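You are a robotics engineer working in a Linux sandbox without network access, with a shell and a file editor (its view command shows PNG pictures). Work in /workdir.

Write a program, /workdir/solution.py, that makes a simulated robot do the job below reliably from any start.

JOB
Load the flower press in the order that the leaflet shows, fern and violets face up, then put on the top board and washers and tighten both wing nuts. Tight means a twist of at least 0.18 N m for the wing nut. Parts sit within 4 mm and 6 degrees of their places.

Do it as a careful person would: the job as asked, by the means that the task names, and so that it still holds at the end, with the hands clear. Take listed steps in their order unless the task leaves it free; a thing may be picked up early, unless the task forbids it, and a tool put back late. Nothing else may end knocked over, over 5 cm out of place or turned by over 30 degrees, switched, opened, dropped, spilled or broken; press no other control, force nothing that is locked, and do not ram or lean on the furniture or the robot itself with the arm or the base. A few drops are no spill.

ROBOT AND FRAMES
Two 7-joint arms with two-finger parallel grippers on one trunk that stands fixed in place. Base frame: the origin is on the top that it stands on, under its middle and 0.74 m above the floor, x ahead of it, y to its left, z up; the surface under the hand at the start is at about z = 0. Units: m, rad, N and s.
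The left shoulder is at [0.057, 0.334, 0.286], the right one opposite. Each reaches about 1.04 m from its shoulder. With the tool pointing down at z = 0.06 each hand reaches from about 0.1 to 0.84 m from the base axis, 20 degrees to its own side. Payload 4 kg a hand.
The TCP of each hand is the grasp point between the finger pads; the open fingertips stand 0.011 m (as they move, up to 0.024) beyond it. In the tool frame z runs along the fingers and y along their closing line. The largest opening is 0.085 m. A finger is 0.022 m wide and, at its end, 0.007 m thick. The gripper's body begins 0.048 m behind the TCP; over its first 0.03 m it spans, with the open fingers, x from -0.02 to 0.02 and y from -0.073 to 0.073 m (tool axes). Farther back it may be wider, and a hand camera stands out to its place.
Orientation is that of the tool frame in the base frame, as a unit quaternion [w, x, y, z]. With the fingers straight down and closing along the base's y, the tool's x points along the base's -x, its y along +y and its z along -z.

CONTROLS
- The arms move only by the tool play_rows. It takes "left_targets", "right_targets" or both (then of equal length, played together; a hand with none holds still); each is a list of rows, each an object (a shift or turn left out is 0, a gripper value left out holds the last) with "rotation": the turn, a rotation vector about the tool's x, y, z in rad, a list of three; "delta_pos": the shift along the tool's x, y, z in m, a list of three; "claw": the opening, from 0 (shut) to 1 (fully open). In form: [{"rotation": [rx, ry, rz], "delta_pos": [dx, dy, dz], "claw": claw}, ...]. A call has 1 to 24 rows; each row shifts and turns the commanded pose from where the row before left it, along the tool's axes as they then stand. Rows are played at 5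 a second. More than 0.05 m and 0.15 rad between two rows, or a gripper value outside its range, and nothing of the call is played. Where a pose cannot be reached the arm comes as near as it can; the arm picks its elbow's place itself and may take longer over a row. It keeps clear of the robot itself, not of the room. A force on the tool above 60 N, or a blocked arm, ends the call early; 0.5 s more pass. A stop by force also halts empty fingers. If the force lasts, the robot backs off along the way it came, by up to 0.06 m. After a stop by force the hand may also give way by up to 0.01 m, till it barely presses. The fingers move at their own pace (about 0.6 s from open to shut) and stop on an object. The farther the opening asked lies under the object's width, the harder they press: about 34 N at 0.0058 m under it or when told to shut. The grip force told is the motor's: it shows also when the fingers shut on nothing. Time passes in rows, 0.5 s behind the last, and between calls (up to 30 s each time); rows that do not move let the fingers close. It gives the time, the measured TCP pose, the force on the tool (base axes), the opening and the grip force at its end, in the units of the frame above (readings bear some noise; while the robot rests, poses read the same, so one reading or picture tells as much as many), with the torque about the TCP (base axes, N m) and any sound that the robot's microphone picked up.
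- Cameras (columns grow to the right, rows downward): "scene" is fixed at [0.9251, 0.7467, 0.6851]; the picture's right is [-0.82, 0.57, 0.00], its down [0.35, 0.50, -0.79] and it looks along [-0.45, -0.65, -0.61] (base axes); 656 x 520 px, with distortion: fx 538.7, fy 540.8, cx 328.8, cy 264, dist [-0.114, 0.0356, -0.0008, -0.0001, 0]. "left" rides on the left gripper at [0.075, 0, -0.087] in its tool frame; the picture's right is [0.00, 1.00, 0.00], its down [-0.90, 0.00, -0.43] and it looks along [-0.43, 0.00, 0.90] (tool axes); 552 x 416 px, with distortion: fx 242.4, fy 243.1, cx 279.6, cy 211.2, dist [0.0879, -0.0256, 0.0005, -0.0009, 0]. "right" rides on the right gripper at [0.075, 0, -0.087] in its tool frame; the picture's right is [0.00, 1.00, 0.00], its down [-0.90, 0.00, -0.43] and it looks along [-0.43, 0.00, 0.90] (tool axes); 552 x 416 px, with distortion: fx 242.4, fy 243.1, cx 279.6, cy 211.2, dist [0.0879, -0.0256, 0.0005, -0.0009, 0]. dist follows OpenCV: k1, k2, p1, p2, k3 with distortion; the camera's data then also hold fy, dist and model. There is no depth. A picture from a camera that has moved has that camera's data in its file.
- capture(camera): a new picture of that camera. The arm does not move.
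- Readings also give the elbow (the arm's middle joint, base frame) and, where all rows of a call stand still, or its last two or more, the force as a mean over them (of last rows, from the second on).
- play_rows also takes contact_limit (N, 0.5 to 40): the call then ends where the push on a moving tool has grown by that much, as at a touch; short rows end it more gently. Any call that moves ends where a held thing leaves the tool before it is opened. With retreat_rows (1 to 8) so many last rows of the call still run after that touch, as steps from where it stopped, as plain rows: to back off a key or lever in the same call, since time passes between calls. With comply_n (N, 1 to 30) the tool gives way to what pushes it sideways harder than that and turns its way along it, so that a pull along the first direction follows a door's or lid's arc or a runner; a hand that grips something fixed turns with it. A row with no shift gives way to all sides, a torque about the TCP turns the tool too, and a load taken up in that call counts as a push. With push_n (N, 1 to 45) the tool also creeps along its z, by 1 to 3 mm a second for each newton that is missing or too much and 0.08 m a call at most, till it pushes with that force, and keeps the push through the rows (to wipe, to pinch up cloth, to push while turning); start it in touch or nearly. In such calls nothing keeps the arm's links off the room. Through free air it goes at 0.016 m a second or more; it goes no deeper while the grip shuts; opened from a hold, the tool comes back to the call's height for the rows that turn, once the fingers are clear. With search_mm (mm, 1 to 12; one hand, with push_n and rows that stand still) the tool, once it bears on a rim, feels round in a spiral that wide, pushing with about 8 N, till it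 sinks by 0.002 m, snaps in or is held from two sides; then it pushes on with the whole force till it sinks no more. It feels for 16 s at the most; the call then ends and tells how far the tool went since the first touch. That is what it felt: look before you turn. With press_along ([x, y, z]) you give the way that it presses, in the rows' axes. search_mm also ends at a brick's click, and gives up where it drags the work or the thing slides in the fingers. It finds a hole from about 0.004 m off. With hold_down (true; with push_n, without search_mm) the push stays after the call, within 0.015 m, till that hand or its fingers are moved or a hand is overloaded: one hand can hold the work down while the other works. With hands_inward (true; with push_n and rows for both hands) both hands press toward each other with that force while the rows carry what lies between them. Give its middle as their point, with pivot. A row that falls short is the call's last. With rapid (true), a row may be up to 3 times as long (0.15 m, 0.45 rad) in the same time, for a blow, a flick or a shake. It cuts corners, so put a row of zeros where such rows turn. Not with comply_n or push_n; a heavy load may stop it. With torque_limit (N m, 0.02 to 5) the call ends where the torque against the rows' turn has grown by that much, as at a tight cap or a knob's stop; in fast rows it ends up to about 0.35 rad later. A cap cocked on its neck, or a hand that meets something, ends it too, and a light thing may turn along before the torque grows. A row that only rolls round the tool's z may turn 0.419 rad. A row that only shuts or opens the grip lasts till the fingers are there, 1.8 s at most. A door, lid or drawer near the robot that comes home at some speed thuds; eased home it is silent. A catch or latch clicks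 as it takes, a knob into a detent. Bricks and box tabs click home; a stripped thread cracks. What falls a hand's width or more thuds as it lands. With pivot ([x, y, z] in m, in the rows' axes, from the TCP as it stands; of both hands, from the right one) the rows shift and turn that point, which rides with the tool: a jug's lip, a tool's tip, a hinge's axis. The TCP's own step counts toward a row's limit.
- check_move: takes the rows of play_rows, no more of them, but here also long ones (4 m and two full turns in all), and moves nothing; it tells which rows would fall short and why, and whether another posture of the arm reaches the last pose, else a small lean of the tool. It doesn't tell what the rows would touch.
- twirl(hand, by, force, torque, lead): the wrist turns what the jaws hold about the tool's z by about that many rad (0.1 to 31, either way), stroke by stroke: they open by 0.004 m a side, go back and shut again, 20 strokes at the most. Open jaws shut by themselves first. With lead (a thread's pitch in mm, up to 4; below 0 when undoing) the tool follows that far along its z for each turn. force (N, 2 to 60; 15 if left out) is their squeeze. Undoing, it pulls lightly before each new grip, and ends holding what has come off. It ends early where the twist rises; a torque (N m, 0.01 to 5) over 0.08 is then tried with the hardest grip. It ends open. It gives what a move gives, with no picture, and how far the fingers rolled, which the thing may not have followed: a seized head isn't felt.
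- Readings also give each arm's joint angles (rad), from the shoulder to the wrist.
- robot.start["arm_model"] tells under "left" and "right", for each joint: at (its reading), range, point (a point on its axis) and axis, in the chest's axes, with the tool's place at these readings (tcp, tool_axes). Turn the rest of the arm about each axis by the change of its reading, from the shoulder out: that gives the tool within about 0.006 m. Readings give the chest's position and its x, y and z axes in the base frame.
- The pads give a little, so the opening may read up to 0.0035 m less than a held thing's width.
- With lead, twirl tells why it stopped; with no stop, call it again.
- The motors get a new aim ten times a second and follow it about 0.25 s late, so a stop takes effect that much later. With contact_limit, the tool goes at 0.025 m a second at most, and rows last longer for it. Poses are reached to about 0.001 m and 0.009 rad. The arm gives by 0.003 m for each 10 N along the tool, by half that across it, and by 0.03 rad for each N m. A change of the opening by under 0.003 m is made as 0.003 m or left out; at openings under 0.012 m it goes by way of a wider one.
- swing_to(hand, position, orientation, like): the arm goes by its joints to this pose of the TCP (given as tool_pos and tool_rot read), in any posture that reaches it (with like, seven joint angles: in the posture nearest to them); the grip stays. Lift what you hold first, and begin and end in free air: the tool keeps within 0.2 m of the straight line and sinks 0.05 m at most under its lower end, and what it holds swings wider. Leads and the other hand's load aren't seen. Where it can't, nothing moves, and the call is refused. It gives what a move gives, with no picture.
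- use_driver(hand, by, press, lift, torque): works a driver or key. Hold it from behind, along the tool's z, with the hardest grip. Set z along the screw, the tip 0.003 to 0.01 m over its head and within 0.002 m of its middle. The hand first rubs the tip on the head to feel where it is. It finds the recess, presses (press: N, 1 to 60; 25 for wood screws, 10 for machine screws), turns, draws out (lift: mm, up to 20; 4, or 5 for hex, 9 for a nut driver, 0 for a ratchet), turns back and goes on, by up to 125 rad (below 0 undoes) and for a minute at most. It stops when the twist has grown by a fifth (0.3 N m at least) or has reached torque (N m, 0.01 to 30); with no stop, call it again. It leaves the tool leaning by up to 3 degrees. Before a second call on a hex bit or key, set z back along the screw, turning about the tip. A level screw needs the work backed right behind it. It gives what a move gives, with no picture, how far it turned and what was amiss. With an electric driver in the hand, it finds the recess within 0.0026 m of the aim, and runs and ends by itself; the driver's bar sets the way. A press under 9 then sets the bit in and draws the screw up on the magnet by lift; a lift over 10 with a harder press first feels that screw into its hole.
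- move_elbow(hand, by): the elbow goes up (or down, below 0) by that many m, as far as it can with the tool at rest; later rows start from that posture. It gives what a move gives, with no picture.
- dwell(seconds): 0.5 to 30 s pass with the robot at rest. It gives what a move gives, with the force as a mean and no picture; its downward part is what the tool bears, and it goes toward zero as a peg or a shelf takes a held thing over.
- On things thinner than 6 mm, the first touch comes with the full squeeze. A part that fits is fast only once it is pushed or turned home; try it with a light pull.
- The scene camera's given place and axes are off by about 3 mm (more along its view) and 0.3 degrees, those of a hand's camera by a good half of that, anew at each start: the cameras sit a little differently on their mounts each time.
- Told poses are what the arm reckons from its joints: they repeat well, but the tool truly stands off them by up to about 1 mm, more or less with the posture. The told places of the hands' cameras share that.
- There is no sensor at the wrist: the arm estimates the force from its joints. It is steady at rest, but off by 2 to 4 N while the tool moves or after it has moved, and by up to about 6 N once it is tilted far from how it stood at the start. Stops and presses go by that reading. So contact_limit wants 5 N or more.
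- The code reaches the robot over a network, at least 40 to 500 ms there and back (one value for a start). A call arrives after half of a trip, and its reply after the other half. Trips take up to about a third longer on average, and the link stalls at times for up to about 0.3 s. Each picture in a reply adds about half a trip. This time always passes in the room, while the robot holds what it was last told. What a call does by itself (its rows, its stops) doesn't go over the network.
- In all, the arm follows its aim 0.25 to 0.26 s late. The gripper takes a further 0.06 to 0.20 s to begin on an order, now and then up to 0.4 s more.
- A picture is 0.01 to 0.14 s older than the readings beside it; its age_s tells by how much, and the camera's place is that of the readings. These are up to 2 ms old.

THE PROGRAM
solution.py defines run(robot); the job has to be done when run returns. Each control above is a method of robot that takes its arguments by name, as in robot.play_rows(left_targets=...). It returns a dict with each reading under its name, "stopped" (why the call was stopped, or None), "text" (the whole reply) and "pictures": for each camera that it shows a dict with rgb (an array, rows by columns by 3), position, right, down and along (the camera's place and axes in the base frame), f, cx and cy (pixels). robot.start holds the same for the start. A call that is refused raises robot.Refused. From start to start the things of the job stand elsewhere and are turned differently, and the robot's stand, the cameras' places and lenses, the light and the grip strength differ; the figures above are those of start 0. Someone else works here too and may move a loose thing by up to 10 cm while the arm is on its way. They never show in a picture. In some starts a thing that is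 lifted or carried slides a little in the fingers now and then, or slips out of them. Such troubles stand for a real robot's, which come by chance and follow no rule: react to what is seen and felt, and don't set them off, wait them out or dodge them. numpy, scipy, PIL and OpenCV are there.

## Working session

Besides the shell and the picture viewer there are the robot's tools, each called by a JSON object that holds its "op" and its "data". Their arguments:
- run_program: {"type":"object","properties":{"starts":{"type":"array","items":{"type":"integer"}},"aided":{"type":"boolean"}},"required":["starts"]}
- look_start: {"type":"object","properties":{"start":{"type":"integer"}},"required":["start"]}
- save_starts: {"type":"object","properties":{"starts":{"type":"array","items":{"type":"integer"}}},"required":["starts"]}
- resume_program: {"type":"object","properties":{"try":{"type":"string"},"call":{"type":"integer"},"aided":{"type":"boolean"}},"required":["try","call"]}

Start 0 reads:
time_s: 0.0
left_tool_pos: [0.4722, 0.2699, 0.2655]
left_tool_rot: [0.0, -0.001, 1.0, 0.0]
left_wrist_force: [0.0, 0.0, 0.0]
left_wrist_torque: [0.0, 0.0, 0.0]
left_finger_gap: 0.0852
left_finger_force: 0.0
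left_joint angles: [-0.607, 0.557, -1.187, 1.616, 0.527, 1.332, 2.484]
left_elbow: [0.2329, 0.4611, 0.6461]
right_tool_pos: [0.4473, -0.1071, 0.2457]
right_tool_rot: [0.0, 0.0, 1.0, 0.0]
right_wrist_force: [0.0, 0.0, 0.0]
right_wrist_torque: [0.0, 0.0, 0.0]
right_finger_gap: 0.0852
right_finger_force: 0.1
right_joint angles: [0.134, 0.445, -0.571, 1.569, 0.253, 1.203, 2.389]
right_elbow: [0.2371, -0.313, 0.6671]
chest position: [-0.0001, -0.0001, 0.2859]
chest axes: [[1.0, -0.0002, 0.0], [0.0002, 1.0, 0.0], [0.0, 0.0, 1.0]]
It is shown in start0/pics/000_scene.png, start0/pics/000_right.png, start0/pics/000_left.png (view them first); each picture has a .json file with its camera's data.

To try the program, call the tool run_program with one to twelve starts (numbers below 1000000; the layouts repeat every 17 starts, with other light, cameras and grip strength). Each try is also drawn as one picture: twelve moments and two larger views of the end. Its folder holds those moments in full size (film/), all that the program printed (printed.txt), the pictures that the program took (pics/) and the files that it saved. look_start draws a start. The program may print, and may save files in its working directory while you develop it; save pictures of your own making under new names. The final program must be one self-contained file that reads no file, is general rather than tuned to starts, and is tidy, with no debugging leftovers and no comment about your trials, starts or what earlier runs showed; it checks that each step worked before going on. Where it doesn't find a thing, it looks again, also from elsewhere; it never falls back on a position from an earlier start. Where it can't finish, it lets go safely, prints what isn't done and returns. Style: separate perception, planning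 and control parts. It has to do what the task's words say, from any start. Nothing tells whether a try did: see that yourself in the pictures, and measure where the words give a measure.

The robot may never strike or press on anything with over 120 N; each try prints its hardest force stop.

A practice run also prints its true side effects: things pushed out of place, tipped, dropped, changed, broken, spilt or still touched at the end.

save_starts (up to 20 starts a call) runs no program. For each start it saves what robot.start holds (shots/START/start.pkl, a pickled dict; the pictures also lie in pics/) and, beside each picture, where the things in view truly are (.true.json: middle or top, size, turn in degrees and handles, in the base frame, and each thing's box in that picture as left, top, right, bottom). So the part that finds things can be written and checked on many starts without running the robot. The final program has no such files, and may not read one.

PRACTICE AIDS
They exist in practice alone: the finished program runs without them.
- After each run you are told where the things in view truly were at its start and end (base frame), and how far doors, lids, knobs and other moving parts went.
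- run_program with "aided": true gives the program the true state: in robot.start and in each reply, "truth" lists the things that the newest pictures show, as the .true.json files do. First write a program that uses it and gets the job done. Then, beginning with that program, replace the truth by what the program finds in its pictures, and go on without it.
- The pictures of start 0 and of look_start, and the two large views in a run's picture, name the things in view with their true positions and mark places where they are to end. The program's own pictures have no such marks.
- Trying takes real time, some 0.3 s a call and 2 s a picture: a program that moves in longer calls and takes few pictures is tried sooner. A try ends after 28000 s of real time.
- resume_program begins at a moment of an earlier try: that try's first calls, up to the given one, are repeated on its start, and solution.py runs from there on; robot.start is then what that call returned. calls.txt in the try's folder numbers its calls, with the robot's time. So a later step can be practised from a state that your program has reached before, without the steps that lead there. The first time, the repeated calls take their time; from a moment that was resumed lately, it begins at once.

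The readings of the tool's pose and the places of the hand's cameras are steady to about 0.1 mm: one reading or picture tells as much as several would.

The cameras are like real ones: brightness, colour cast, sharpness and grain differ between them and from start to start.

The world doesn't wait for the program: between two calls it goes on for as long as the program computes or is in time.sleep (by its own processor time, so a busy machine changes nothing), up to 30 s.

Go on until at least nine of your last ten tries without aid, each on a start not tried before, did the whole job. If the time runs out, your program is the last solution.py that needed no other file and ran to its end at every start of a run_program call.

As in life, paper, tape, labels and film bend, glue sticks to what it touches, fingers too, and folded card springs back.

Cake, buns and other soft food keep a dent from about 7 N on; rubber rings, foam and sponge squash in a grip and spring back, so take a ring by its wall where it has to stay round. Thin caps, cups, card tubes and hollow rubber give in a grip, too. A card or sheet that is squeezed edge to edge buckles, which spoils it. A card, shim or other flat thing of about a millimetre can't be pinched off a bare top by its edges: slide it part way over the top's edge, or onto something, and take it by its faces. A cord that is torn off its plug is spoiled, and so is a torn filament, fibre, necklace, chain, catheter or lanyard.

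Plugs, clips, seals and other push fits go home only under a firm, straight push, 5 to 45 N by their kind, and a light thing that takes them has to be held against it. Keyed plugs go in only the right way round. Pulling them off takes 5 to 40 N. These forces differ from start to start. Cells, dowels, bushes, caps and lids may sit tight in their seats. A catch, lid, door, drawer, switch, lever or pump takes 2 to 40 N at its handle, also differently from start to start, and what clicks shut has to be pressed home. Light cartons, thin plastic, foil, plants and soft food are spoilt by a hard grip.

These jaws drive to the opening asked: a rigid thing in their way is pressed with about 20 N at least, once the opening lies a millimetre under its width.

```bash
cd /workdir; ls -laR . | head -50; cat start0/pics/*.json; nproc; free -g; python3 -c "import cv2, scipy, numpy; print(cv2.__version__, scipy.__version__, numpy.__version__)"
```

```text
.:
total 16
drwxr-xr-x  4 agent agent 4096 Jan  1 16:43 .
drwxr-xr-x 22 root  root  4096 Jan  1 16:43 ..
drwxr-xr-x  2 agent agent 4096 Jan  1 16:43 pics
drwxr-xr-x  3 agent agent 4096 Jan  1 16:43 start0

./pics:
total 8
drwxr-xr-x 2 agent agent 4096 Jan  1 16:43 .
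drwxr-xr-x 4 agent agent 4096 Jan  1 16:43 ..

./start0:
total 12
drwxr-xr-x 3 agent agent 4096 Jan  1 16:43 .
drwxr-xr-x 4 agent agent 4096 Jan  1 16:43 ..
drwxr-xr-x 2 agent agent 4096 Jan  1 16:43 pics

./start0/pics:
total 1160
drwxr-xr-x 2 agent agent   4096 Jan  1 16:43 .
drwxr-xr-x 3 agent agent   4096 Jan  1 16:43 ..
-rw-r--r-- 1 agent agent    271 Jan  1  1970 000_left.json
-rw-r--r-- 1 agent agent 292443 Jan  1  1970 000_left.png
-rw-r--r-- 1 agent agent    275 Jan  1  1970 000_right.json
-rw-r--r-- 1 agent agent 284763 Jan  1  1970 000_right.png
-rw-r--r-- 1 agent agent    276 Jan  1  1970 000_scene.json
-rw-r--r-- 1 agent agent 583578 Jan  1  1970 000_scene.png
{"position": [0.3965, 0.2698, 0.3532], "right": [0.0002, 1.0, -0.0004], "down": [0.902, -0.0, 0.4318], "along": [0.4318, -0.0003, -0.902], "f": 242.4, "cx": 279.6, "cy": 211.2, "fy": 243.1, "dist": [0.0879, -0.0256, 0.0005, -0.0009, 0], "model": "radial", "age_s": 0.025}{"position": [0.373, -0.1065, 0.3329], "right": [0.0017, 1.0, 0.0002], "down": [0.9025, -0.0017, 0.4308], "along": [0.4308, -0.0007, -0.9025], "f": 242.4, "cx": 279.6, "cy": 211.2, "fy": 243.1, "dist": [0.0879, -0.0256, 0.0005, -0.0009, 0], "model": "radial", "age_s": 0.041}{"position": [0.9251, 0.7467, 0.6851], "right": [-0.8233, 0.5676, 0.0], "down": [0.3461, 0.502, -0.7926], "along": [-0.4499, -0.6526, -0.6097], "f": 538.7, "cx": 328.8, "cy": 264.0, "fy": 540.8, "dist": [-0.114, 0.0356, -0.0008, -0.0001, 0], "model": "radial", "age_s": 0.033}2
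               total        used        free      shared  buff/cache   available
Mem:               3           0           3           0           0           3
Swap:              0           0           0
4.12.0 1.16.1 2.3.5
```

View /workdir/start0/pics/000_scene.png

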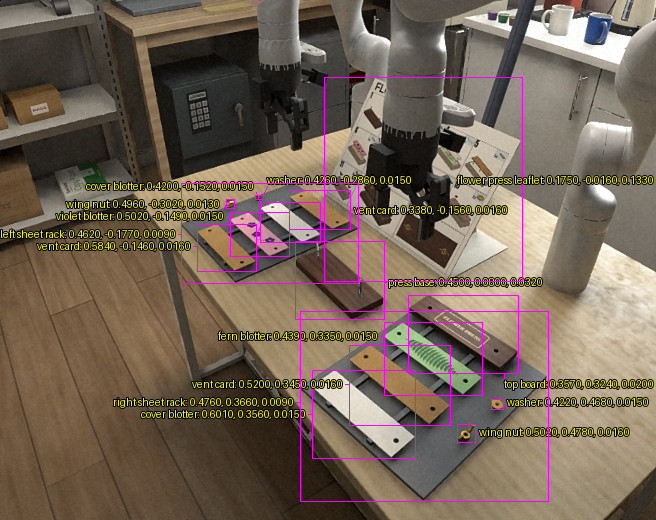

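View /workdir/start0/pics/000_right.png

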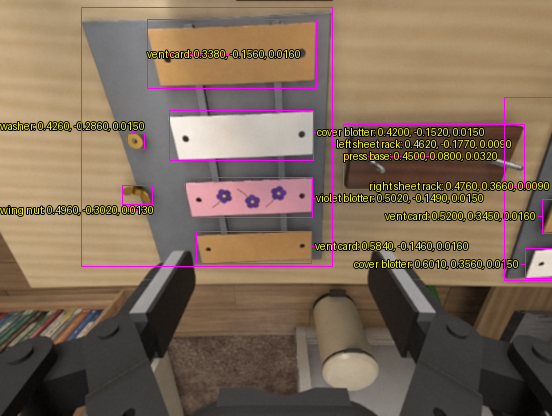

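View /workdir/start0/pics/000_left.png

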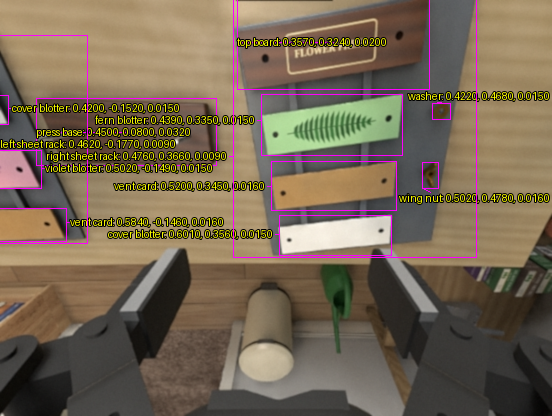

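{"op": "save_starts", "data": {"starts": [0,1,2,3,4,5,6,7,8,9,10,11,12,13,14,15,16]}}

```text
shots/0: start.pkl, pics/000_scene.true.json, pics/000_right.true.json, pics/000_left.true.json
shots/1: start.pkl, pics/000_scene.true.json, pics/000_right.true.json, pics/000_left.true.json
shots/2: start.pkl, pics/000_scene.true.json, pics/000_right.true.json, pics/000_left.true.json
shots/3: start.pkl, pics/000_scene.true.json, pics/000_right.true.json, pics/000_left.true.json
shots/4: start.pkl, pics/000_scene.true.json, pics/000_right.true.json, pics/000_left.true.json
shots/5: start.pkl, pics/000_scene.true.json, pics/000_right.true.json, pics/000_left.true.json
shots/6: start.pkl, pics/000_scene.true.json, pics/000_right.true.json, pics/000_left.true.json
shots/7: start.pkl, pics/000_scene.true.json, pics/000_right.true.json, pics/000_left.true.json
shots/8: start.pkl, pics/000_scene.true.json, pics/000_right.true.json, pics/000_left.true.json
shots/9: start.pkl, pics/000_scene.true.json, pics/000_right.true.json, pics/000_left.true.json
shots/10: start.pkl, pics/000_scene.true.json, pics/000_right.true.json, pics/000_left.true.json
shots/11: start.pkl, pics/000_scene.true.json, pics/000_right.true.json, pics/000_left.true.json
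shots/12: start.pkl, pics/000_scene.true.json, pics/000_right.true.json, pics/000_left.true.json
shots/13: start.pkl, pics/000_scene.true.json, pics/000_right.true.json, pics/000_left.true.json
shots/14: start.pkl, pics/000_scene.true.json, pics/000_right.true.json, pics/000_left.true.json
shots/15: start.pkl, pics/000_scene.true.json, pics/000_right.true.json, pics/000_left.true.json
shots/16: start.pkl, pics/000_scene.true.json, pics/000_right.true.json, pics/000_left.true.json
```

{"op": "look_start", "data": {"start": 1}}

```text
time_s: 0.0
left_tool_pos: [0.4345, 0.1504, 0.3403]
left_tool_rot: [-0.001, 0.0, 1.0, 0.0]
left_wrist_force: [0.0, 0.0, 0.0]
left_wrist_torque: [0.0, 0.0, 0.0]
left_finger_gap: 0.0852
left_finger_force: 0.1
left_joint angles: [-0.007, 0.312, -0.63, 1.442, 0.183, 1.449, 2.519]
left_elbow: [0.185, 0.3371, 0.687]
right_tool_pos: [0.4948, -0.2261, 0.2697]
right_tool_rot: [0.002, 0.001, 1.0, 0.001]
right_wrist_force: [0.0, 0.0, 0.0]
right_wrist_torque: [0.0, 0.0, 0.0]
right_finger_gap: 0.0852
right_finger_force: 0.0
right_joint angles: [-0.419, 0.578, -1.079, 1.511, 0.515, 1.358, 2.44]
right_elbow: [0.2618, -0.4299, 0.641]
chest position: [-0.0002, 0.0001, 0.2859]
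chest axes: [[1.0, 0.0, 0.0], [0.0, 1.0, 0.0], [0.0, 0.0, 1.0]]
pictures: runs/002_start1/pics/000_scene.png, runs/002_start1/pics/000_right.png, runs/002_start1/pics/000_left.png
```

```bash
cd /workdir; ls -R shots/0 runs; for f in shots/0/pics/*.true.json; do echo $f; cat $f; echo; done; python3 -c "
import pickle
s=pickle.load(open('shots/0/start.pkl','rb'))
for k,v in s.items():
    if k=='pictures':
        for c,p in v.items():
            print(c,{a:(b.shape if a=='rgb' else b) for a,b in p.items()})
    else: print(k,repr(v))
"
```

```text
runs:
002_start1

runs/002_start1:
pics

runs/002_start1/pics:
000_left.json
000_left.png
000_right.json
000_right.png
000_scene.json
000_scene.png

shots/0:
pics
start.pkl

shots/0/pics:
000_left.json
000_left.png
000_left.true.json
000_right.json
000_right.png
000_right.true.json
000_scene.json
000_scene.png
000_scene.true.json
shots/0/pics/000_left.true.json
{"time_s": 0.0, "things": [{"name": "press base", "centre": [0.45, 0.08, 0.032], "size": [0.196, 0.076, 0.063], "yaw": 90.0, "tilt": 0, "foot_top_z": [0.0, 0.063], "box": [36, 98, 216, 165]}, {"name": "vent card", "centre": [0.584, -0.146, 0.016], "size": [0.172, 0.05, 0.003], "yaw": 92.0, "tilt": 0, "foot_top_z": [0.014, 0.017], "box": [-5, 208, 66, 241]}, {"name": "fern blotter", "centre": [0.439, 0.335, 0.015], "size": [0.172, 0.05, 0.002], "yaw": 97.0, "tilt": 0, "foot_top_z": [0.014, 0.016], "box": [261, 94, 402, 155]}, {"name": "cover blotter", "centre": [0.42, -0.152, 0.015], "size": [0.172, 0.05, 0.002], "yaw": 92.0, "tilt": 0, "foot_top_z": [0.014, 0.016], "box": [-6, 95, 8, 124]}, {"name": "vent card", "centre": [0.338, -0.156, 0.016], "size": [0.172, 0.05, 0.003], "yaw": 92.0, "tilt": 0, "foot_top_z": [0.014, 0.017]}, {"name": "violet blotter", "centre": [0.502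, -0.149, 0.015], "size": [0.172, 0.05, 0.002], "yaw": 92.0, "tilt": 0, "foot_top_z": [0.014, 0.016], "box": [-5, 150, 41, 188]}, {"name": "cover blotter", "centre": [0.601, 0.356, 0.015], "size": [0.172, 0.05, 0.002], "yaw": 97.0, "tilt": 0, "foot_top_z": [0.014, 0.016], "box": [279, 215, 391, 255]}, {"name": "vent card", "centre": [0.52, 0.345, 0.016], "size": [0.172, 0.05, 0.003], "yaw": 97.0, "tilt": 0, "foot_top_z": [0.014, 0.017], "box": [271, 161, 396, 210]}, {"name": "top board", "centre": [0.357, 0.324, 0.02], "size": [0.196, 0.054, 0.012], "yaw": 97.0, "tilt": 0, "foot_top_z": [0.014, 0.026], "box": [237, -2, 429, 89]}, {"name": "washer", "centre": [0.426, -0.286, 0.015], "size": [0.018, 0.018, 0.002], "yaw": 92.0, "tilt": 0, "foot_top_z": [0.014, 0.016]}, {"name": "washer", "centre": [0.422, 0.468, 0.015], "size": [0.018, 0.018, 0.002], "yaw": 97.0, "tilt": 0, "foot_top_z": [0.014, 0.016], "box": [432, 103, 450, 119]}, {"name": "wing nut", "centre": [0.496, -0.302, 0.013], "size": [0.036, 0.014, 0.019], "yaw": 64.0, "tilt": 90, "foot_top_z": [0.006, 0.02]}, {"name": "wing nut", "centre": [0.502, 0.478, 0.016], "size": [0.036, 0.014, 0.019], "yaw": -173.0, "tilt": 0, "foot_top_z": [0.006, 0.025], "box": [422, 162, 438, 188]}, {"name": "left sheet rack", "centre": [0.462, -0.177, 0.009], "size": [0.26, 0.316, 0.018], "yaw": 92.0, "tilt": 0, "foot_top_z": [0.0, 0.018], "box": [-7, 35, 87, 243]}, {"name": "right sheet rack", "centre": [0.476, 0.366, 0.009], "size": [0.26, 0.316, 0.018], "yaw": 97.0, "tilt": 0, "foot_top_z": [0.0, 0.018], "box": [233, -4, 476, 257]}, {"name": "flower press leaflet", "centre": [0.175, -0.016, 0.133], "size": [0.42, 0.193, 0.265], "yaw": 92.0, "tilt": 0, "foot_top_z": [0.0, 0.265]}]}
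shots/0/pics/000_right.true.json
{"time_s": 0.0, "things": [{"name": "press base", "centre": [0.45, 0.08, 0.032], "size": [0.196, 0.076, 0.063], "yaw": 90.0, "tilt": 0, "foot_top_z": [0.0, 0.063], "box": [343, 124, 524, 189]}, {"name": "vent card", "centre": [0.584, -0.146, 0.016], "size": [0.172, 0.05, 0.003], "yaw": 92.0, "tilt": 0, "foot_top_z": [0.014, 0.017], "box": [196, 231, 311, 263]}, {"name": "fern blotter", "centre": [0.439, 0.335, 0.015], "size": [0.172, 0.05, 0.002], "yaw": 97.0, "tilt": 0, "foot_top_z": [0.014, 0.016]}, {"name": "cover blotter", "centre": [0.42, -0.152, 0.015], "size": [0.172, 0.05, 0.002], "yaw": 92.0, "tilt": 0, "foot_top_z": [0.014, 0.016], "box": [169, 110, 313, 160]}, {"name": "vent card", "centre": [0.338, -0.156, 0.016], "size": [0.172, 0.05, 0.003], "yaw": 92.0, "tilt": 0, "foot_top_z": [0.014, 0.017], "box": [147, 19, 316, 88]}, {"name": "violet blotter", "centre": [0.502, -0.149, 0.015], "size": [0.172, 0.05, 0.002], "yaw": 92.0, "tilt": 0, "foot_top_z": [0.014, 0.016], "box": [185, 177, 312, 217]}, {"name": "cover blotter", "centre": [0.601, 0.356, 0.015], "size": [0.172, 0.05, 0.002], "yaw": 97.0, "tilt": 0, "foot_top_z": [0.014, 0.016], "box": [525, 248, 563, 278]}, {"name": "vent card", "centre": [0.52, 0.345, 0.016], "size": [0.172, 0.05, 0.003], "yaw": 97.0, "tilt": 0, "foot_top_z": [0.014, 0.017], "box": [542, 199, 563, 233]}, {"name": "top board", "centre": [0.357, 0.324, 0.02], "size": [0.196, 0.054, 0.012], "yaw": 97.0, "tilt": 0, "foot_top_z": [0.014, 0.026]}, {"name": "washer", "centre": [0.426, -0.286, 0.015], "size": [0.018, 0.018, 0.002], "yaw": 92.0, "tilt": 0, "foot_top_z": [0.014, 0.016], "box": [127, 133, 144, 149]}, {"name": "washer", "centre": [0.422, 0.468, 0.015], "size": [0.018, 0.018, 0.002], "yaw": 97.0,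 "tilt": 0, "foot_top_z": [0.014, 0.016]}, {"name": "wing nut", "centre": [0.496, -0.302, 0.013], "size": [0.036, 0.014, 0.019], "yaw": 64.0, "tilt": 90, "foot_top_z": [0.006, 0.02], "box": [122, 185, 152, 204]}, {"name": "wing nut", "centre": [0.502, 0.478, 0.016], "size": [0.036, 0.014, 0.019], "yaw": -173.0, "tilt": 0, "foot_top_z": [0.006, 0.025]}, {"name": "left sheet rack", "centre": [0.462, -0.177, 0.009], "size": [0.26, 0.316, 0.018], "yaw": 92.0, "tilt": 0, "foot_top_z": [0.0, 0.018], "box": [81, 7, 332, 266]}, {"name": "right sheet rack", "centre": [0.476, 0.366, 0.009], "size": [0.26, 0.316, 0.018], "yaw": 97.0, "tilt": 0, "foot_top_z": [0.0, 0.018], "box": [504, 97, 564, 280]}, {"name": "flower press leaflet", "centre": [0.175, -0.016, 0.133], "size": [0.42, 0.193, 0.265], "yaw": 92.0, "tilt": 0, "foot_top_z": [0.0, 0.265]}]}
shots/0/pics/000_scene.true.json
{"time_s": 0.0, "things": [{"name": "press base", "centre": [0.45, 0.08, 0.032], "size": [0.196, 0.076, 0.063], "yaw": 90.0, "tilt": 0, "foot_top_z": [0.0, 0.063], "box": [295, 241, 384, 319]}, {"name": "vent card", "centre": [0.584, -0.146, 0.016], "size": [0.172, 0.05, 0.003], "yaw": 92.0, "tilt": 0, "foot_top_z": [0.014, 0.017], "box": [197, 224, 256, 271]}, {"name": "fern blotter", "centre": [0.439, 0.335, 0.015], "size": [0.172, 0.05, 0.002], "yaw": 97.0, "tilt": 0, "foot_top_z": [0.014, 0.016], "box": [384, 322, 482, 395]}, {"name": "cover blotter", "centre": [0.42, -0.152, 0.015], "size": [0.172, 0.05, 0.002], "yaw": 92.0, "tilt": 0, "foot_top_z": [0.014, 0.016], "box": [260, 202, 320, 242]}, {"name": "vent card", "centre": [0.338, -0.156, 0.016], "size": [0.172, 0.05, 0.003], "yaw": 92.0, "tilt": 0, "foot_top_z": [0.014, 0.017], "box": [289, 190, 350, 229]}, {"name": "violet blotter", "centre": [0.502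, -0.149, 0.015], "size": [0.172, 0.05, 0.002], "yaw": 92.0, "tilt": 0, "foot_top_z": [0.014, 0.016], "box": [230, 212, 289, 256]}, {"name": "cover blotter", "centre": [0.601, 0.356, 0.015], "size": [0.172, 0.05, 0.002], "yaw": 97.0, "tilt": 0, "foot_top_z": [0.014, 0.016], "box": [312, 370, 415, 458]}, {"name": "vent card", "centre": [0.52, 0.345, 0.016], "size": [0.172, 0.05, 0.003], "yaw": 97.0, "tilt": 0, "foot_top_z": [0.014, 0.017], "box": [349, 345, 450, 425]}, {"name": "top board", "centre": [0.357, 0.324, 0.02], "size": [0.196, 0.054, 0.012], "yaw": 97.0, "tilt": 0, "foot_top_z": [0.014, 0.026], "box": [408, 295, 518, 373]}, {"name": "washer", "centre": [0.426, -0.286, 0.015], "size": [0.018, 0.018, 0.002], "yaw": 92.0, "tilt": 0, "foot_top_z": [0.014, 0.016], "box": [255, 195, 263, 199]}, {"name": "washer", "centre": [0.422, 0.468, 0.015], "size": [0.018, 0.018, 0.002], "yaw": 97.0, "tilt": 0, "foot_top_z": [0.014, 0.016], "box": [491, 399, 503, 409]}, {"name": "wing nut", "centre": [0.496, -0.302, 0.013], "size": [0.036, 0.014, 0.019], "yaw": 64.0, "tilt": 90, "foot_top_z": [0.006, 0.02], "box": [226, 199, 234, 208]}, {"name": "wing nut", "centre": [0.502, 0.478, 0.016], "size": [0.036, 0.014, 0.019], "yaw": -173.0, "tilt": 0, "foot_top_z": [0.006, 0.025], "box": [457, 424, 475, 442]}, {"name": "left sheet rack", "centre": [0.462, -0.177, 0.009], "size": [0.26, 0.316, 0.018], "yaw": 92.0, "tilt": 0, "foot_top_z": [0.0, 0.018], "box": [181, 183, 358, 283]}, {"name": "right sheet rack", "centre": [0.476, 0.366, 0.009], "size": [0.26, 0.316, 0.018], "yaw": 97.0, "tilt": 0, "foot_top_z": [0.0, 0.018], "box": [300, 311, 548, 501]}, {"name": "flower press leaflet", "centre": [0.175, -0.016, 0.133], "size": [0.42, 0.193, 0.265], "yaw": 92.0, "tilt": 0, "foot_top_z":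 [0.0, 0.265], "box": [324, 77, 522, 281]}]}
stopped None
text 'time_s: 0.0\nleft_tool_pos: [0.4722, 0.2699, 0.2655]\nleft_tool_rot: [0.0, -0.001, 1.0, 0.0]\nleft_wrist_force: [0.0, 0.0, 0.0]\nleft_wrist_torque: [0.0, 0.0, 0.0]\nleft_finger_gap: 0.0852\nleft_finger_force: 0.0\nleft_joint angles: [-0.607, 0.557, -1.187, 1.616, 0.527, 1.332, 2.484]\nleft_elbow: [0.2329, 0.4611, 0.6461]\nright_tool_pos: [0.4473, -0.1071, 0.2457]\nright_tool_rot: [0.0, 0.0, 1.0, 0.0]\nright_wrist_force: [0.0, 0.0, 0.0]\nright_wrist_torque: [0.0, 0.0, 0.0]\nright_finger_gap: 0.0852\nright_finger_force: 0.1\nright_joint angles: [0.134, 0.445, -0.571, 1.569, 0.253, 1.203, 2.389]\nright_elbow: [0.2371, -0.313, 0.6671]\nchest position: [-0.0001, -0.0001, 0.2859]\nchest axes: [[1.0, -0.0002, 0.0], [0.0002, 1.0, 0.0], [0.0, 0.0, 1.0]]'
time_s 0.0
left_tool_pos [0.4722, 0.2699, 0.2655]
left_tool_rot [0.0, -0.001, 1.0, 0.0]
left_wrist_force [0.0, 0.0, 0.0]
left_wrist_torque [0.0, 0.0, 0.0]
left_finger_gap 0.0852
left_finger_force 0.0
left_joint angles [-0.607, 0.557, -1.187, 1.616, 0.527, 1.332, 2.484]
left_elbow [0.2329, 0.4611, 0.6461]
right_tool_pos [0.4473, -0.1071, 0.2457]
right_tool_rot [0.0, 0.0, 1.0, 0.0]
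right_wrist_force [0.0, 0.0, 0.0]
right_wrist_torque [0.0, 0.0, 0.0]
right_finger_gap 0.0852
right_finger_force 0.1
right_joint angles [0.134, 0.445, -0.571, 1.569, 0.253, 1.203, 2.389]
right_elbow [0.2371, -0.313, 0.6671]
chest position [-0.0001, -0.0001, 0.2859]
chest axes [[1.0, -0.0002, 0.0], [0.0002, 1.0, 0.0], [0.0, 0.0, 1.0]]
scene {'position': array([0.9251, 0.7467, 0.6851]), 'right': array([-0.8233,  0.5676,  0.    ]), 'down': array([ 0.3461,  0.502 , -0.7926]), 'along': array([-0.4499, -0.6526, -0.6097]), 'f': 538.7, 'cx': 328.8, 'cy': 264.0, 'fy': 540.8, 'dist': array([-1.14e-01,  3.56e-02, -8.00e-04, -1.00e-04,  0.00e+00]), 'model': 'radial', 'age_s': 0.033, 'rgb': (520, 656, 3)}
right {'position': array([ 0.373 , -0.1065,  0.3329]), 'right': array([1.7e-03, 1.0e+00, 2.0e-04]), 'down': array([ 0.9025, -0.0017,  0.4308]), 'along': array([ 4.308e-01, -7.000e-04, -9.025e-01]), 'f': 242.4, 'cx': 279.6, 'cy': 211.2, 'fy': 243.1, 'dist': array([ 0.0879, -0.0256,  0.0005, -0.0009,  0.    ]), 'model': 'radial', 'age_s': 0.041, 'rgb': (416, 552, 3)}
left {'position': array([0.3965, 0.2698, 0.3532]), 'right': array([ 2.e-04,  1.e+00, -4.e-04]), 'down': array([ 0.902 , -0.    ,  0.4318]), 'along': array([ 4.318e-01, -3.000e-04, -9.020e-01]), 'f': 242.4, 'cx': 279.6, 'cy': 211.2, 'fy': 243.1, 'dist': array([ 0.0879, -0.0256,  0.0005, -0.0009,  0.    ]), 'model': 'radial', 'age_s': 0.025, 'rgb': (416, 552, 3)}
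arm_model {'left': {'at': [-0.6072, 0.55589, -1.18665, 1.61652, 0.52779, 1.33116, 2.48413], 'range': [[-3.05433, 3.05433], [-2.19911, 2.19911], [-3.05433, 3.05433], [0.03491, 2.53073], [-3.05433, 3.05433], [-2.04204, 2.04204], [-3.05433, 3.05433]], 'point': [[0.06, 0.33, -0.1283], [0.0569, 0.3344, 0.0], [0.1445, 0.403, 0.1787], [0.2329, 0.4615, 0.3606], [0.3906, 0.3331, 0.3144], [0.472, 0.2702, 0.2894], [0.472, 0.2699, 0.1219]], 'axis': [[0.0, 0.0, -1.0], [-0.5706, 0.8212, 0.0], [0.4334, 0.3011, 0.8494], [0.4329, 0.7571, -0.4893], [0.7698, -0.5929, -0.2364], [0.6103, 0.7922, 0.0001], [0.0007, -0.0005, -1.0]], 'slides': [False, False, False, False, False, False, False], 'tcp': [0.4721, 0.2699, -0.0201], 'tool_axes': [[-1.0, -0.0011, -0.0007], [-0.0011, 1.0, -0.0005], [0.0007, -0.0005, -1.0]]}, 'right': {'at': [0.13422, 0.44558, -0.57107, 1.5687, 0.25255, 1.20183, 2.38883], 'range': [[-3.05433, 3.05433], [-2.19911, 2.19911], [-3.05433, 3.05433], [0.03491, 2.53073], [-3.05433, 3.05433], [-2.04204, 2.04204], [-3.05433, 3.05433]], 'point': [[0.06, -0.33, -0.1283], [0.0607, -0.3353, 0.0], [0.1514, -0.3295, 0.1899], [0.2375, -0.3125, 0.3812], [0.3756, -0.1747, 0.3075], [0.4476, -0.1071, 0.2693], [0.4475, -0.107, 0.1018]], 'axis': [[0.0, 0.0, 1.0], [-0.1338, 0.991, 0.0], [-0.4272, -0.0577, -0.9023], [-0.5959, 0.7685, 0.233], [-0.6809, -0.6374, 0.3607], [-0.6834, 0.7301, 0.0], [0.0, 0.0, 1.0]], 'slides': [False, False, False, False, False, False, False], 'tcp': [0.4475, -0.107, -0.0402], 'tool_axes': [[-1.0, 0.0003, 0.0], [0.0003, 1.0, 0.0], [0.0, 0.0, -1.0]]}}
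```

View /workdir/runs/002_start1/pics/000_scene.png

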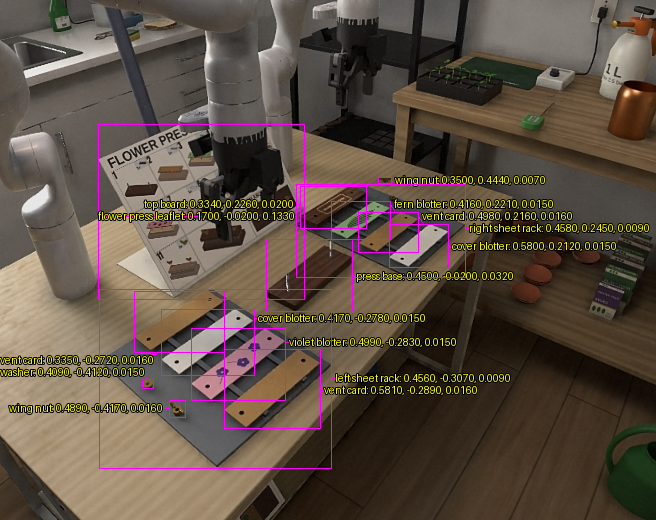

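```bash
cd /workdir; mkdir -p dev; cat > dev/tab.py <<'E'
import json,pickle,numpy as np
for s in range(17):
    T=json.load(open(f'shots/{s}/pics/000_scene.true.json'))['things']
    st=pickle.load(open(f'shots/{s}/start.pkl','rb'))
    print('---',s,'cam',st['pictures']['scene']['position'],st['pictures']['scene']['rgb'].shape,st['pictures']['scene']['f'],st['pictures']['left']['rgb'].shape,st['pictures']['left']['f'],'L',st['left_tool_pos'],'R',st['right_tool_pos'],'chest',st['chest position'])
    for t in T:
        print('  ',t['name'].ljust(22),t['centre'],t['size'],t['yaw'],t['tilt'],t['foot_top_z'],'' if 'box' in t else 'NOBOX', {k:v for k,v in t.items() if k not in('name','centre','size','yaw','tilt','foot_top_z','box')} or '')
E
python3 dev/tab.py | head -150
```

```text
--- 0 cam [0.9251 0.7467 0.6851] (520, 656, 3) 538.7 (416, 552, 3) 242.4 L [0.4722, 0.2699, 0.2655] R [0.4473, -0.1071, 0.2457] chest [-0.0001, -0.0001, 0.2859]
   press base             [0.45, 0.08, 0.032] [0.196, 0.076, 0.063] 90.0 0 [0.0, 0.063]  
   vent card              [0.584, -0.146, 0.016] [0.172, 0.05, 0.003] 92.0 0 [0.014, 0.017]  
   fern blotter           [0.439, 0.335, 0.015] [0.172, 0.05, 0.002] 97.0 0 [0.014, 0.016]  
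   cover blotter          [0.42, -0.152, 0.015] [0.172, 0.05, 0.002] 92.0 0 [0.014, 0.016]  
   vent card              [0.338, -0.156, 0.016] [0.172, 0.05, 0.003] 92.0 0 [0.014, 0.017]  
   violet blotter         [0.502, -0.149, 0.015] [0.172, 0.05, 0.002] 92.0 0 [0.014, 0.016]  
   cover blotter          [0.601, 0.356, 0.015] [0.172, 0.05, 0.002] 97.0 0 [0.014, 0.016]  
   vent card              [0.52, 0.345, 0.016] [0.172, 0.05, 0.003] 97.0 0 [0.014, 0.017]  
   top board              [0.357, 0.324, 0.02] [0.196, 0.054, 0.012] 97.0 0 [0.014, 0.026]  
   washer                 [0.426, -0.286, 0.015] [0.018, 0.018, 0.002] 92.0 0 [0.014, 0.016]  
   washer                 [0.422, 0.468, 0.015] [0.018, 0.018, 0.002] 97.0 0 [0.014, 0.016]  
   wing nut               [0.496, -0.302, 0.013] [0.036, 0.014, 0.019] 64.0 90 [0.006, 0.02]  
   wing nut               [0.502, 0.478, 0.016] [0.036, 0.014, 0.019] -173.0 0 [0.006, 0.025]  
   left sheet rack        [0.462, -0.177, 0.009] [0.26, 0.316, 0.018] 92.0 0 [0.0, 0.018]  
   right sheet rack       [0.476, 0.366, 0.009] [0.26, 0.316, 0.018] 97.0 0 [0.0, 0.018]  
   flower press leaflet   [0.175, -0.016, 0.133] [0.42, 0.193, 0.265] 92.0 0 [0.0, 0.265]  
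--- 1 cam [ 0.9822 -0.693   0.6904] (520, 656, 3) 528.6 (416, 552, 3) 242.4 L [0.4345, 0.1504, 0.3403] R [0.4948, -0.2261, 0.2697] chest [-0.0002, 0.0001, 0.2859]
   press base             [0.45, -0.02, 0.032] [0.196, 0.076, 0.063] 90.0 0 [0.0, 0.063]  
   vent card              [0.581, -0.289, 0.016] [0.172, 0.05, 0.003] 86.0 0 [0.014, 0.017]  
   fern blotter           [0.416, 0.221, 0.015] [0.172, 0.05, 0.002] 87.0 0 [0.014, 0.016]  
   cover blotter          [0.417, -0.278, 0.015] [0.172, 0.05, 0.002] 86.0 0 [0.014, 0.016]  
   vent card              [0.335, -0.272, 0.016] [0.172, 0.05, 0.003] 86.0 0 [0.014, 0.017]  
   violet blotter         [0.499, -0.283, 0.015] [0.172, 0.05, 0.002] 86.0 0 [0.014, 0.016]  
   cover blotter          [0.58, 0.212, 0.015] [0.172, 0.05, 0.002] 87.0 0 [0.014, 0.016]  
   vent card              [0.498, 0.216, 0.016] [0.172, 0.05, 0.003] 87.0 0 [0.014, 0.017]  
   top board              [0.334, 0.226, 0.02] [0.196, 0.054, 0.012] 87.0 0 [0.014, 0.026]  
   washer                 [0.409, -0.412, 0.015] [0.018, 0.018, 0.002] 86.0 0 [0.014, 0.016]  
   washer                 [0.425, 0.355, 0.015] [0.018, 0.018, 0.002] 87.0 0 [0.014, 0.016] NOBOX 
   wing nut               [0.489, -0.417, 0.016] [0.036, 0.014, 0.019] 176.0 0 [0.006, 0.025]  
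   wing nut               [0.35, 0.444, 0.007] [0.036, 0.014, 0.019] -145.0 90 [0.0, 0.014]  
   left sheet rack        [0.456, -0.307, 0.009] [0.26, 0.316, 0.018] 86.0 0 [0.0, 0.018]  
   right sheet rack       [0.458, 0.245, 0.009] [0.26, 0.316, 0.018] 87.0 0 [0.0, 0.018]  
   flower press leaflet   [0.17, -0.02, 0.133] [0.42, 0.193, 0.265] 90.0 0 [0.0, 0.265]  
--- 2 cam [ 1.0545 -0.3365  0.8224] (520, 656, 3) 516.8 (416, 552, 3) 242.4 L [0.4661, 0.2795, 0.3073] R [0.4372, -0.1426, 0.2562] chest [0.0001, -0.0001, 0.2857]
   press base             [0.403, 0.021, 0.032] [0.196, 0.076, 0.063] 135.0 0 [0.0, 0.063]  
   vent card              [0.671, -0.053, 0.016] [0.172, 0.05, 0.003] 132.0 0 [0.014, 0.017]  
   fern blotter           [0.225, 0.178, 0.015] [0.172, 0.05, 0.002] 135.0 0 [0.014, 0.016]  
   cover blotter          [0.549, -0.163, 0.015] [0.172, 0.05, 0.002] 132.0 0 [0.014, 0.016]  
   vent card              [0.488, -0.217, 0.016] [0.172, 0.05, 0.003] 132.0 0 [0.014, 0.017]  
   violet blotter         [0.61, -0.108, 0.015] [0.172, 0.05, 0.002] 132.0 0 [0.014, 0.016]  
   cover blotter          [0.34, 0.295, 0.015] [0.172, 0.05, 0.002] 135.0 0 [0.014, 0.016]  
   vent card              [0.282, 0.236, 0.016] [0.172, 0.05, 0.003] 135.0 0 [0.014, 0.017]  
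   top board              [0.167, 0.119, 0.02] [0.196, 0.054, 0.012] 135.0 0 [0.014, 0.026]  
   washer                 [0.639, -0.261, 0.015] [0.018, 0.018, 0.002] 132.0 0 [0.014, 0.016]  
   washer                 [0.13, 0.272, 0.015] [0.018, 0.018, 0.002] 135.0 0 [0.014, 0.016]  
   wing nut               [0.703, -0.243, 0.007] [0.036, 0.014, 0.019] -84.0 90 [-0.005, 0.018]  
   wing nut               [0.026, 0.235, 0.007] [0.036, 0.014, 0.019] -76.0 90 [0.0, 0.014]  
   flower press leaflet   [0.259, -0.231, 0.133] [0.42, 0.193, 0.265] 133.0 0 [0.0, 0.265]  
   left sheet rack        [0.597, -0.154, 0.009] [0.26, 0.316, 0.018] 132.0 0 [0.0, 0.018]  
   right sheet rack       [0.235, 0.225, 0.009] [0.26, 0.316, 0.018] 135.0 0 [0.0, 0.018]  
--- 3 cam [0.8988 0.463  0.883 ] (520, 656, 3) 516.6 (416, 552, 3) 242.4 L [0.4281, 0.1685, 0.2979] R [0.4892, -0.2381, 0.3254] chest [-0.0001, -0.0001, 0.2857]
   press base             [0.45, -0.02, 0.032] [0.196, 0.076, 0.063] 90.0 0 [0.0, 0.063]  
   vent card              [0.598, -0.289, 0.016] [0.172, 0.05, 0.003] 80.0 0 [0.014, 0.017]  
   fern blotter           [0.431, 0.245, 0.015] [0.172, 0.05, 0.002] 96.0 0 [0.014, 0.016]  
   cover blotter          [0.437, -0.26, 0.015] [0.172, 0.05, 0.002] 80.0 0 [0.014, 0.016]  
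   vent card              [0.356, -0.246, 0.016] [0.172, 0.05, 0.003] 80.0 0 [0.014, 0.017]  
   violet blotter         [0.518, -0.274, 0.015] [0.172, 0.05, 0.002] 80.0 0 [0.014, 0.016]  
   cover blotter          [0.595, 0.263, 0.015] [0.172, 0.05, 0.002] 96.0 0 [0.014, 0.016]  
   vent card              [0.513, 0.254, 0.016] [0.172, 0.05, 0.003] 96.0 0 [0.014, 0.017]  
   top board              [0.35, 0.237, 0.02] [0.196, 0.054, 0.012] 96.0 0 [0.014, 0.026]  
   washer                 [0.414, -0.392, 0.015] [0.018, 0.018, 0.002] 80.0 0 [0.014, 0.016]  
   washer                 [0.418, 0.379, 0.015] [0.018, 0.018, 0.002] 96.0 0 [0.014, 0.016]  
   wing nut               [0.515, -0.401, 0.013] [0.036, 0.014, 0.019] 78.0 90 [0.006, 0.02]  
   wing nut               [0.497, 0.387, 0.016] [0.036, 0.014, 0.019] -174.0 0 [0.006, 0.025]  
   right sheet rack       [0.469, 0.276, 0.009] [0.26, 0.316, 0.018] 96.0 0 [0.0, 0.018]  
   left sheet rack        [0.473, -0.293, 0.009] [0.26, 0.316, 0.018] 80.0 0 [0.0, 0.018]  
   flower press leaflet   [0.17, -0.014, 0.133] [0.42, 0.193, 0.265] 92.0 0 [0.0, 0.265]  
--- 4 cam [0.8882 0.6566 0.713 ] (520, 656, 3) 537.7 (416, 552, 3) 242.4 L [0.4342, 0.1497, 0.2689] R [0.473, -0.2682, 0.3326] chest [-0.0, -0.0001, 0.2858]
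   press base             [0.45, -0.02, 0.032] [0.196, 0.076, 0.063] 90.0 0 [0.0, 0.063]  
   vent card              [0.608, -0.248, 0.016] [0.172, 0.05, 0.003] 94.0 0 [0.014, 0.017]  
   fern blotter           [0.418, 0.235, 0.015] [0.172, 0.05, 0.002] 83.0 0 [0.014, 0.016]  
   cover blotter          [0.444, -0.26, 0.015] [0.172, 0.05, 0.002] 94.0 0 [0.014, 0.016]  
   vent card              [0.362, -0.266, 0.016] [0.172, 0.05, 0.003] 94.0 0 [0.014, 0.017]  
   violet blotter         [0.526, -0.254, 0.015] [0.172, 0.05, 0.002] 94.0 0 [0.014, 0.016]  
   cover blotter          [0.581, 0.216, 0.015] [0.172, 0.05, 0.002] 83.0 0 [0.014, 0.016]  
   vent card              [0.499, 0.226, 0.016] [0.172, 0.05, 0.003] 83.0 0 [0.014, 0.017]  
   top board              [0.336, 0.245, 0.02] [0.196, 0.054, 0.012] 83.0 0 [0.014, 0.026]  
   washer                 [0.455, -0.394, 0.015] [0.018, 0.018, 0.002] 94.0 0 [0.014, 0.016]  
   washer                 [0.434, 0.368, 0.015] [0.018, 0.018, 0.002] 83.0 0 [0.014, 0.016]  
   wing nut               [0.525, -0.402, 0.013] [0.036, 0.014, 0.019] -34.0 90 [0.006, 0.02]  
   wing nut               [0.514, 0.359, 0.016] [0.036, 0.014, 0.019] 173.0 0 [0.006, 0.025]  
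   right sheet rack       [0.462, 0.256, 0.009] [0.26, 0.316, 0.018] 83.0 0 [0.0, 0.018]  
   left sheet rack        [0.487, -0.283, 0.009] [0.26, 0.316, 0.018] 94.0 0 [0.0, 0.018]  
   flower press leaflet   [0.169, -0.026, 0.133] [0.42, 0.193, 0.265] 89.0 0 [0.0, 0.265]  
--- 5 cam [1.2498 0.1147 0.6732] (520, 656, 3) 550.4 (416, 552, 3) 242.4 L [0.5027, 0.2061, 0.2874] R [0.52, -0.2523, 0.2714] chest [-0.0001, -0.0001, 0.2858]
   press base             [0.418, -0.006, 0.032] [0.196, 0.076, 0.063] 112.0 0 [0.0, 0.063]  
   vent card              [0.353, -0.261, 0.016] [0.172, 0.05, 0.003] 43.0 0 [0.014, 0.017]  
   fern blotter           [0.599, 0.203, 0.015] [0.172, 0.05, 0.002] 48.0 0 [0.014, 0.016]  
   cover blotter          [0.242, -0.141, 0.015] [0.172, 0.05, 0.002] 43.0 0 [0.014, 0.016]  
   vent card              [0.186, -0.08, 0.016] [0.172, 0.05, 0.003] 43.0 0 [0.014, 0.017]  
   violet blotter         [0.298, -0.201, 0.015] [0.172, 0.05, 0.002] 43.0 0 [0.014, 0.016]  
   cover blotter          [0.722, 0.094, 0.015] [0.172, 0.05, 0.002] 48.0 0 [0.014, 0.016]  
   vent card              [0.66, 0.149, 0.016] [0.172, 0.05, 0.003] 48.0 0 [0.014, 0.017]  
   top board              [0.538, 0.258, 0.02] [0.196, 0.054, 0.012] 48.0 0 [0.014, 0.026]  
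   washer                 [0.144, -0.233, 0.015] [0.018, 0.018, 0.002] 43.0 0 [0.014, 0.016]  
   washer                 [0.689, 0.303, 0.015] [0.018, 0.018, 0.002] 48.0 0 [0.014, 0.016]  
   wing nut               [0.199, -0.291, 0.016] [0.036, 0.014, 0.019] 133.0 0 [0.006, 0.025]  
   wing nut               [0.749, 0.249, 0.016] [0.036, 0.014, 0.019] 138.0 0 [0.006, 0.025]  
   right sheet rack       [0.647, 0.195, 0.009] [0.26, 0.316, 0.018] 48.0 0 [0.0, 0.018]  
   flower press leaflet   [0.227, 0.2, 0.133] [0.42, 0.193, 0.265] 42.0 0 [0.0, 0.265]  
   left sheet rack        [0.251, -0.188, 0.009] [0.26, 0.316, 0.018] 43.0 0 [0.0, 0.018]  
--- 6 cam [1.0437 0.1442 0.8927] (520, 656, 3) 520.2 (416, 552, 3) 242.4 L [0.4258, 0.174, 0.2565] R [0.4318, -0.1573, 0.2961] chest [0.0, -0.0001, 0.286]
   press base             [0.445, 0.021, 0.032] [0.196, 0.076, 0.063] 45.0 0 [0.0, 0.063]  
   vent card              [0.402, -0.246, 0.016] [0.172, 0.05, 0.003] 47.0 0 [0.014, 0.017]  
   fern blotter           [0.61, 0.213, 0.015] [0.172, 0.05, 0.002] 50.0 0 [0.014, 0.016]  
   cover blotter          [0.281, -0.135, 0.015] [0.172, 0.05, 0.002] 47.0 0 [0.014, 0.016]  
   vent card              [0.221, -0.08, 0.016] [0.172, 0.05, 0.003] 47.0 0 [0.014, 0.017]  
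   violet blotter         [0.342, -0.191, 0.015] [0.172, 0.05, 0.002] 47.0 0 [0.014, 0.016]  
   cover blotter          [0.737, 0.108, 0.015] [0.172, 0.05, 0.002] 50.0 0 [0.014, 0.016]  
   vent card              [0.674, 0.16, 0.016] [0.172, 0.05, 0.003] 50.0 0 [0.014, 0.017]  
   top board              [0.547, 0.265, 0.02] [0.196, 0.054, 0.012] 50.0 0 [0.014, 0.026]  
   washer                 [0.191, -0.235, 0.015] [0.018, 0.018, 0.002] 47.0 0 [0.014, 0.016]  
   washer                 [0.696, 0.315, 0.015] [0.018, 0.018, 0.002] 50.0 0 [0.014, 0.016]  
   wing nut               [0.246, -0.264, 0.013] [0.036, 0.014, 0.019] 42.0 90 [0.006, 0.02]  
   wing nut               [0.758, 0.264, 0.016] [0.036, 0.014, 0.019] 140.0 0 [0.006, 0.025]  
   flower press leaflet   [0.253, 0.224, 0.133] [0.42, 0.193, 0.265] 47.0 0 [0.0, 0.265]  
   left sheet rack        [0.294, -0.182, 0.009] [0.26, 0.316, 0.018] 47.0 0 [0.0, 0.018]  
   right sheet rack       [0.658, 0.206, 0.009] [0.26, 0.316, 0.018] 50.0 0 [0.0, 0.018]  
--- 7 cam [ 1.3596 -0.0319  0.6439] (520, 656, 3) 537.1 (416, 552, 3) 242.4 L [0.4236, 0.1798, 0.2626] R [0.4232, -0.1808, 0.3074] chest [0.0001, -0.0001, 0.2857]
   press base             [0.445, 0.021, 0.032] [0.196, 0.076, 0.063] 45.0 0 [0.0, 0.063]  
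   vent card              [0.376, -0.244, 0.016] [0.172, 0.05, 0.003] 47.0 0 [0.014, 0.017]  
   fern blotter           [0.595, 0.201, 0.015] [0.172, 0.05, 0.002] 46.0 0 [0.014, 0.016]  
   cover blotter          [0.256, -0.132, 0.015] [0.172, 0.05, 0.002] 47.0 0 [0.014, 0.016]  
   vent card              [0.196, -0.076, 0.016] [0.172, 0.05, 0.003] 47.0 0 [0.014, 0.017]  
   violet blotter         [0.316, -0.188, 0.015] [0.172, 0.05, 0.002] 47.0 0 [0.014, 0.016]  
   cover blotter          [0.713, 0.087, 0.015] [0.172, 0.05, 0.002] 46.0 0 [0.014, 0.016]  
   vent card              [0.654, 0.144, 0.016] [0.172, 0.05, 0.003] 46.0 0 [0.014, 0.017]  
   top board              [0.536, 0.258, 0.02] [0.196, 0.054, 0.012] 46.0 0 [0.014, 0.026]  
   washer                 [0.165, -0.231, 0.015] [0.018, 0.018, 0.002] 47.0 0 [0.014, 0.016]  
   washer                 [0.689, 0.296, 0.015] [0.018, 0.018, 0.002] 46.0 0 [0.014, 0.016]  
   wing nut               [0.223, -0.286, 0.016] [0.036, 0.014, 0.019] 137.0 0 [0.006, 0.025]  
   wing nut               [0.731, 0.371, 0.007] [0.036, 0.014, 0.019] 141.0 90 [0.0, 0.014]  
   flower press leaflet   [0.273, 0.241, 0.133] [0.42, 0.193, 0.265] 40.0 0 [0.0, 0.265]  
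   right sheet rack       [0.642, 0.191, 0.009] [0.26, 0.316, 0.018] 46.0 0 [0.0, 0.018]  
   left sheet rack        [0.268, -0.179, 0.009] [0.26, 0.316, 0.018] 47.0 0 [0.0, 0.018]  
--- 8 cam [1.2688 0.09   0.6973] (520, 656, 3) 570.0 (416, 552, 3) 242.4 L [0.4273, 0.1694, 0.3254] R [0.5, -0.2135, 0.251] chest [0.0, 0.0, 0.2858]
   press base             [0.426, -0.018, 0.032] [0.196, 0.076, 0.063] 110.0 0 [0.0, 0.063]  
   vent card              [0.374, -0.245, 0.016] [0.172, 0.05, 0.003] 45.0 0 [0.014, 0.017]  
   fern blotter           [0.604, 0.223, 0.015] [0.172, 0.05, 0.002] 40.0 0 [0.014, 0.016]  
   cover blotter          [0.258, -0.129, 0.015] [0.172, 0.05, 0.002] 45.0 0 [0.014, 0.016]  
   vent card              [0.2, -0.071, 0.016] [0.172, 0.05, 0.003] 45.0 0 [0.014, 0.017]  
   violet blotter         [0.316, -0.187, 0.015] [0.172, 0.05, 0.002] 45.0 0 [0.014, 0.016]  
   cover blotter          [0.71, 0.097, 0.015] [0.172, 0.05, 0.002] 40.0 0 [0.014, 0.016]  
   vent card              [0.657, 0.16, 0.016] [0.172, 0.05, 0.003] 40.0 0 [0.014, 0.017]  
   top board              [0.552, 0.286, 0.02] [0.196, 0.054, 0.012] 40.0 0 [0.014, 0.026]  
   washer                 [0.164, -0.225, 0.015] [0.018, 0.018, 0.002] 45.0 0 [0.014, 0.016]  
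   washer                 [0.707, 0.308, 0.015] [0.018, 0.018, 0.002] 40.0 0 [0.014, 0.016]  
   wing nut               [0.215, -0.327, 0.007] [0.036, 0.014, 0.019] -93.0 90 [-0.005, 0.018]  
   wing nut               [0.759, 0.247, 0.016] [0.036, 0.014, 0.019] 130.0 0 [0.006, 0.025]  Traceback (most recent call last):
  File "/workdir/dev/tab.py", line 7, in <module>
    print('  ',t['name'].ljust(22),t['centre'],t['size'],t['yaw'],t['tilt'],t['foot_top_z'],'' if 'box' in t else 'NOBOX', {k:v for k,v in t.items() if k not in('name','centre','size','yaw','tilt','foot_top_z','box')} or '')
    ~~~~~^^^^^^^^^^^^^^^^^^^^^^^^^^^^^^^^^^^^^^^^^^^^^^^^^^^^^^^^^^^^^^^^^^^^^^^^^^^^^^^^^^^^^^^^^^^^^^^^^^^^^^^^^^^^^^^^^^^^^^^^^^^^^^^^^^^^^^^^^^^^^^^^^^^^^^^^^^^^^^^^^^^^^^^^^^^^^^^^^^^^^^^^^^^^^^^^^^^^^^^^^^^^^^^^^^^^^^^
BrokenPipeError: [Errno 32] Broken pipe
```

```bash
cd /workdir; cat > dev/mont.py <<'E'
import pickle,numpy as np,cv2
for k,rng in enumerate([range(0,6),range(6,12),range(12,17)]):
    ims=[]
    for s in rng:
        st=pickle.load(open(f'shots/{s}/start.pkl','rb'))
        im=cv2.resize(st['pictures']['scene']['rgb'],(656,520))[:,:,::-1].copy()
        cv2.putText(im,str(s),(5,25),0,1,(0,255,255),2)
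        ims.append(im)
    while len(ims)<6: ims.append(ims[0]*0)
    cv2.imwrite(f'dev/m{k}.png',np.vstack([np.hstack(ims[:3]),np.hstack(ims[3:])]))
E
python3 dev/mont.py
```

```text
(no output)
```

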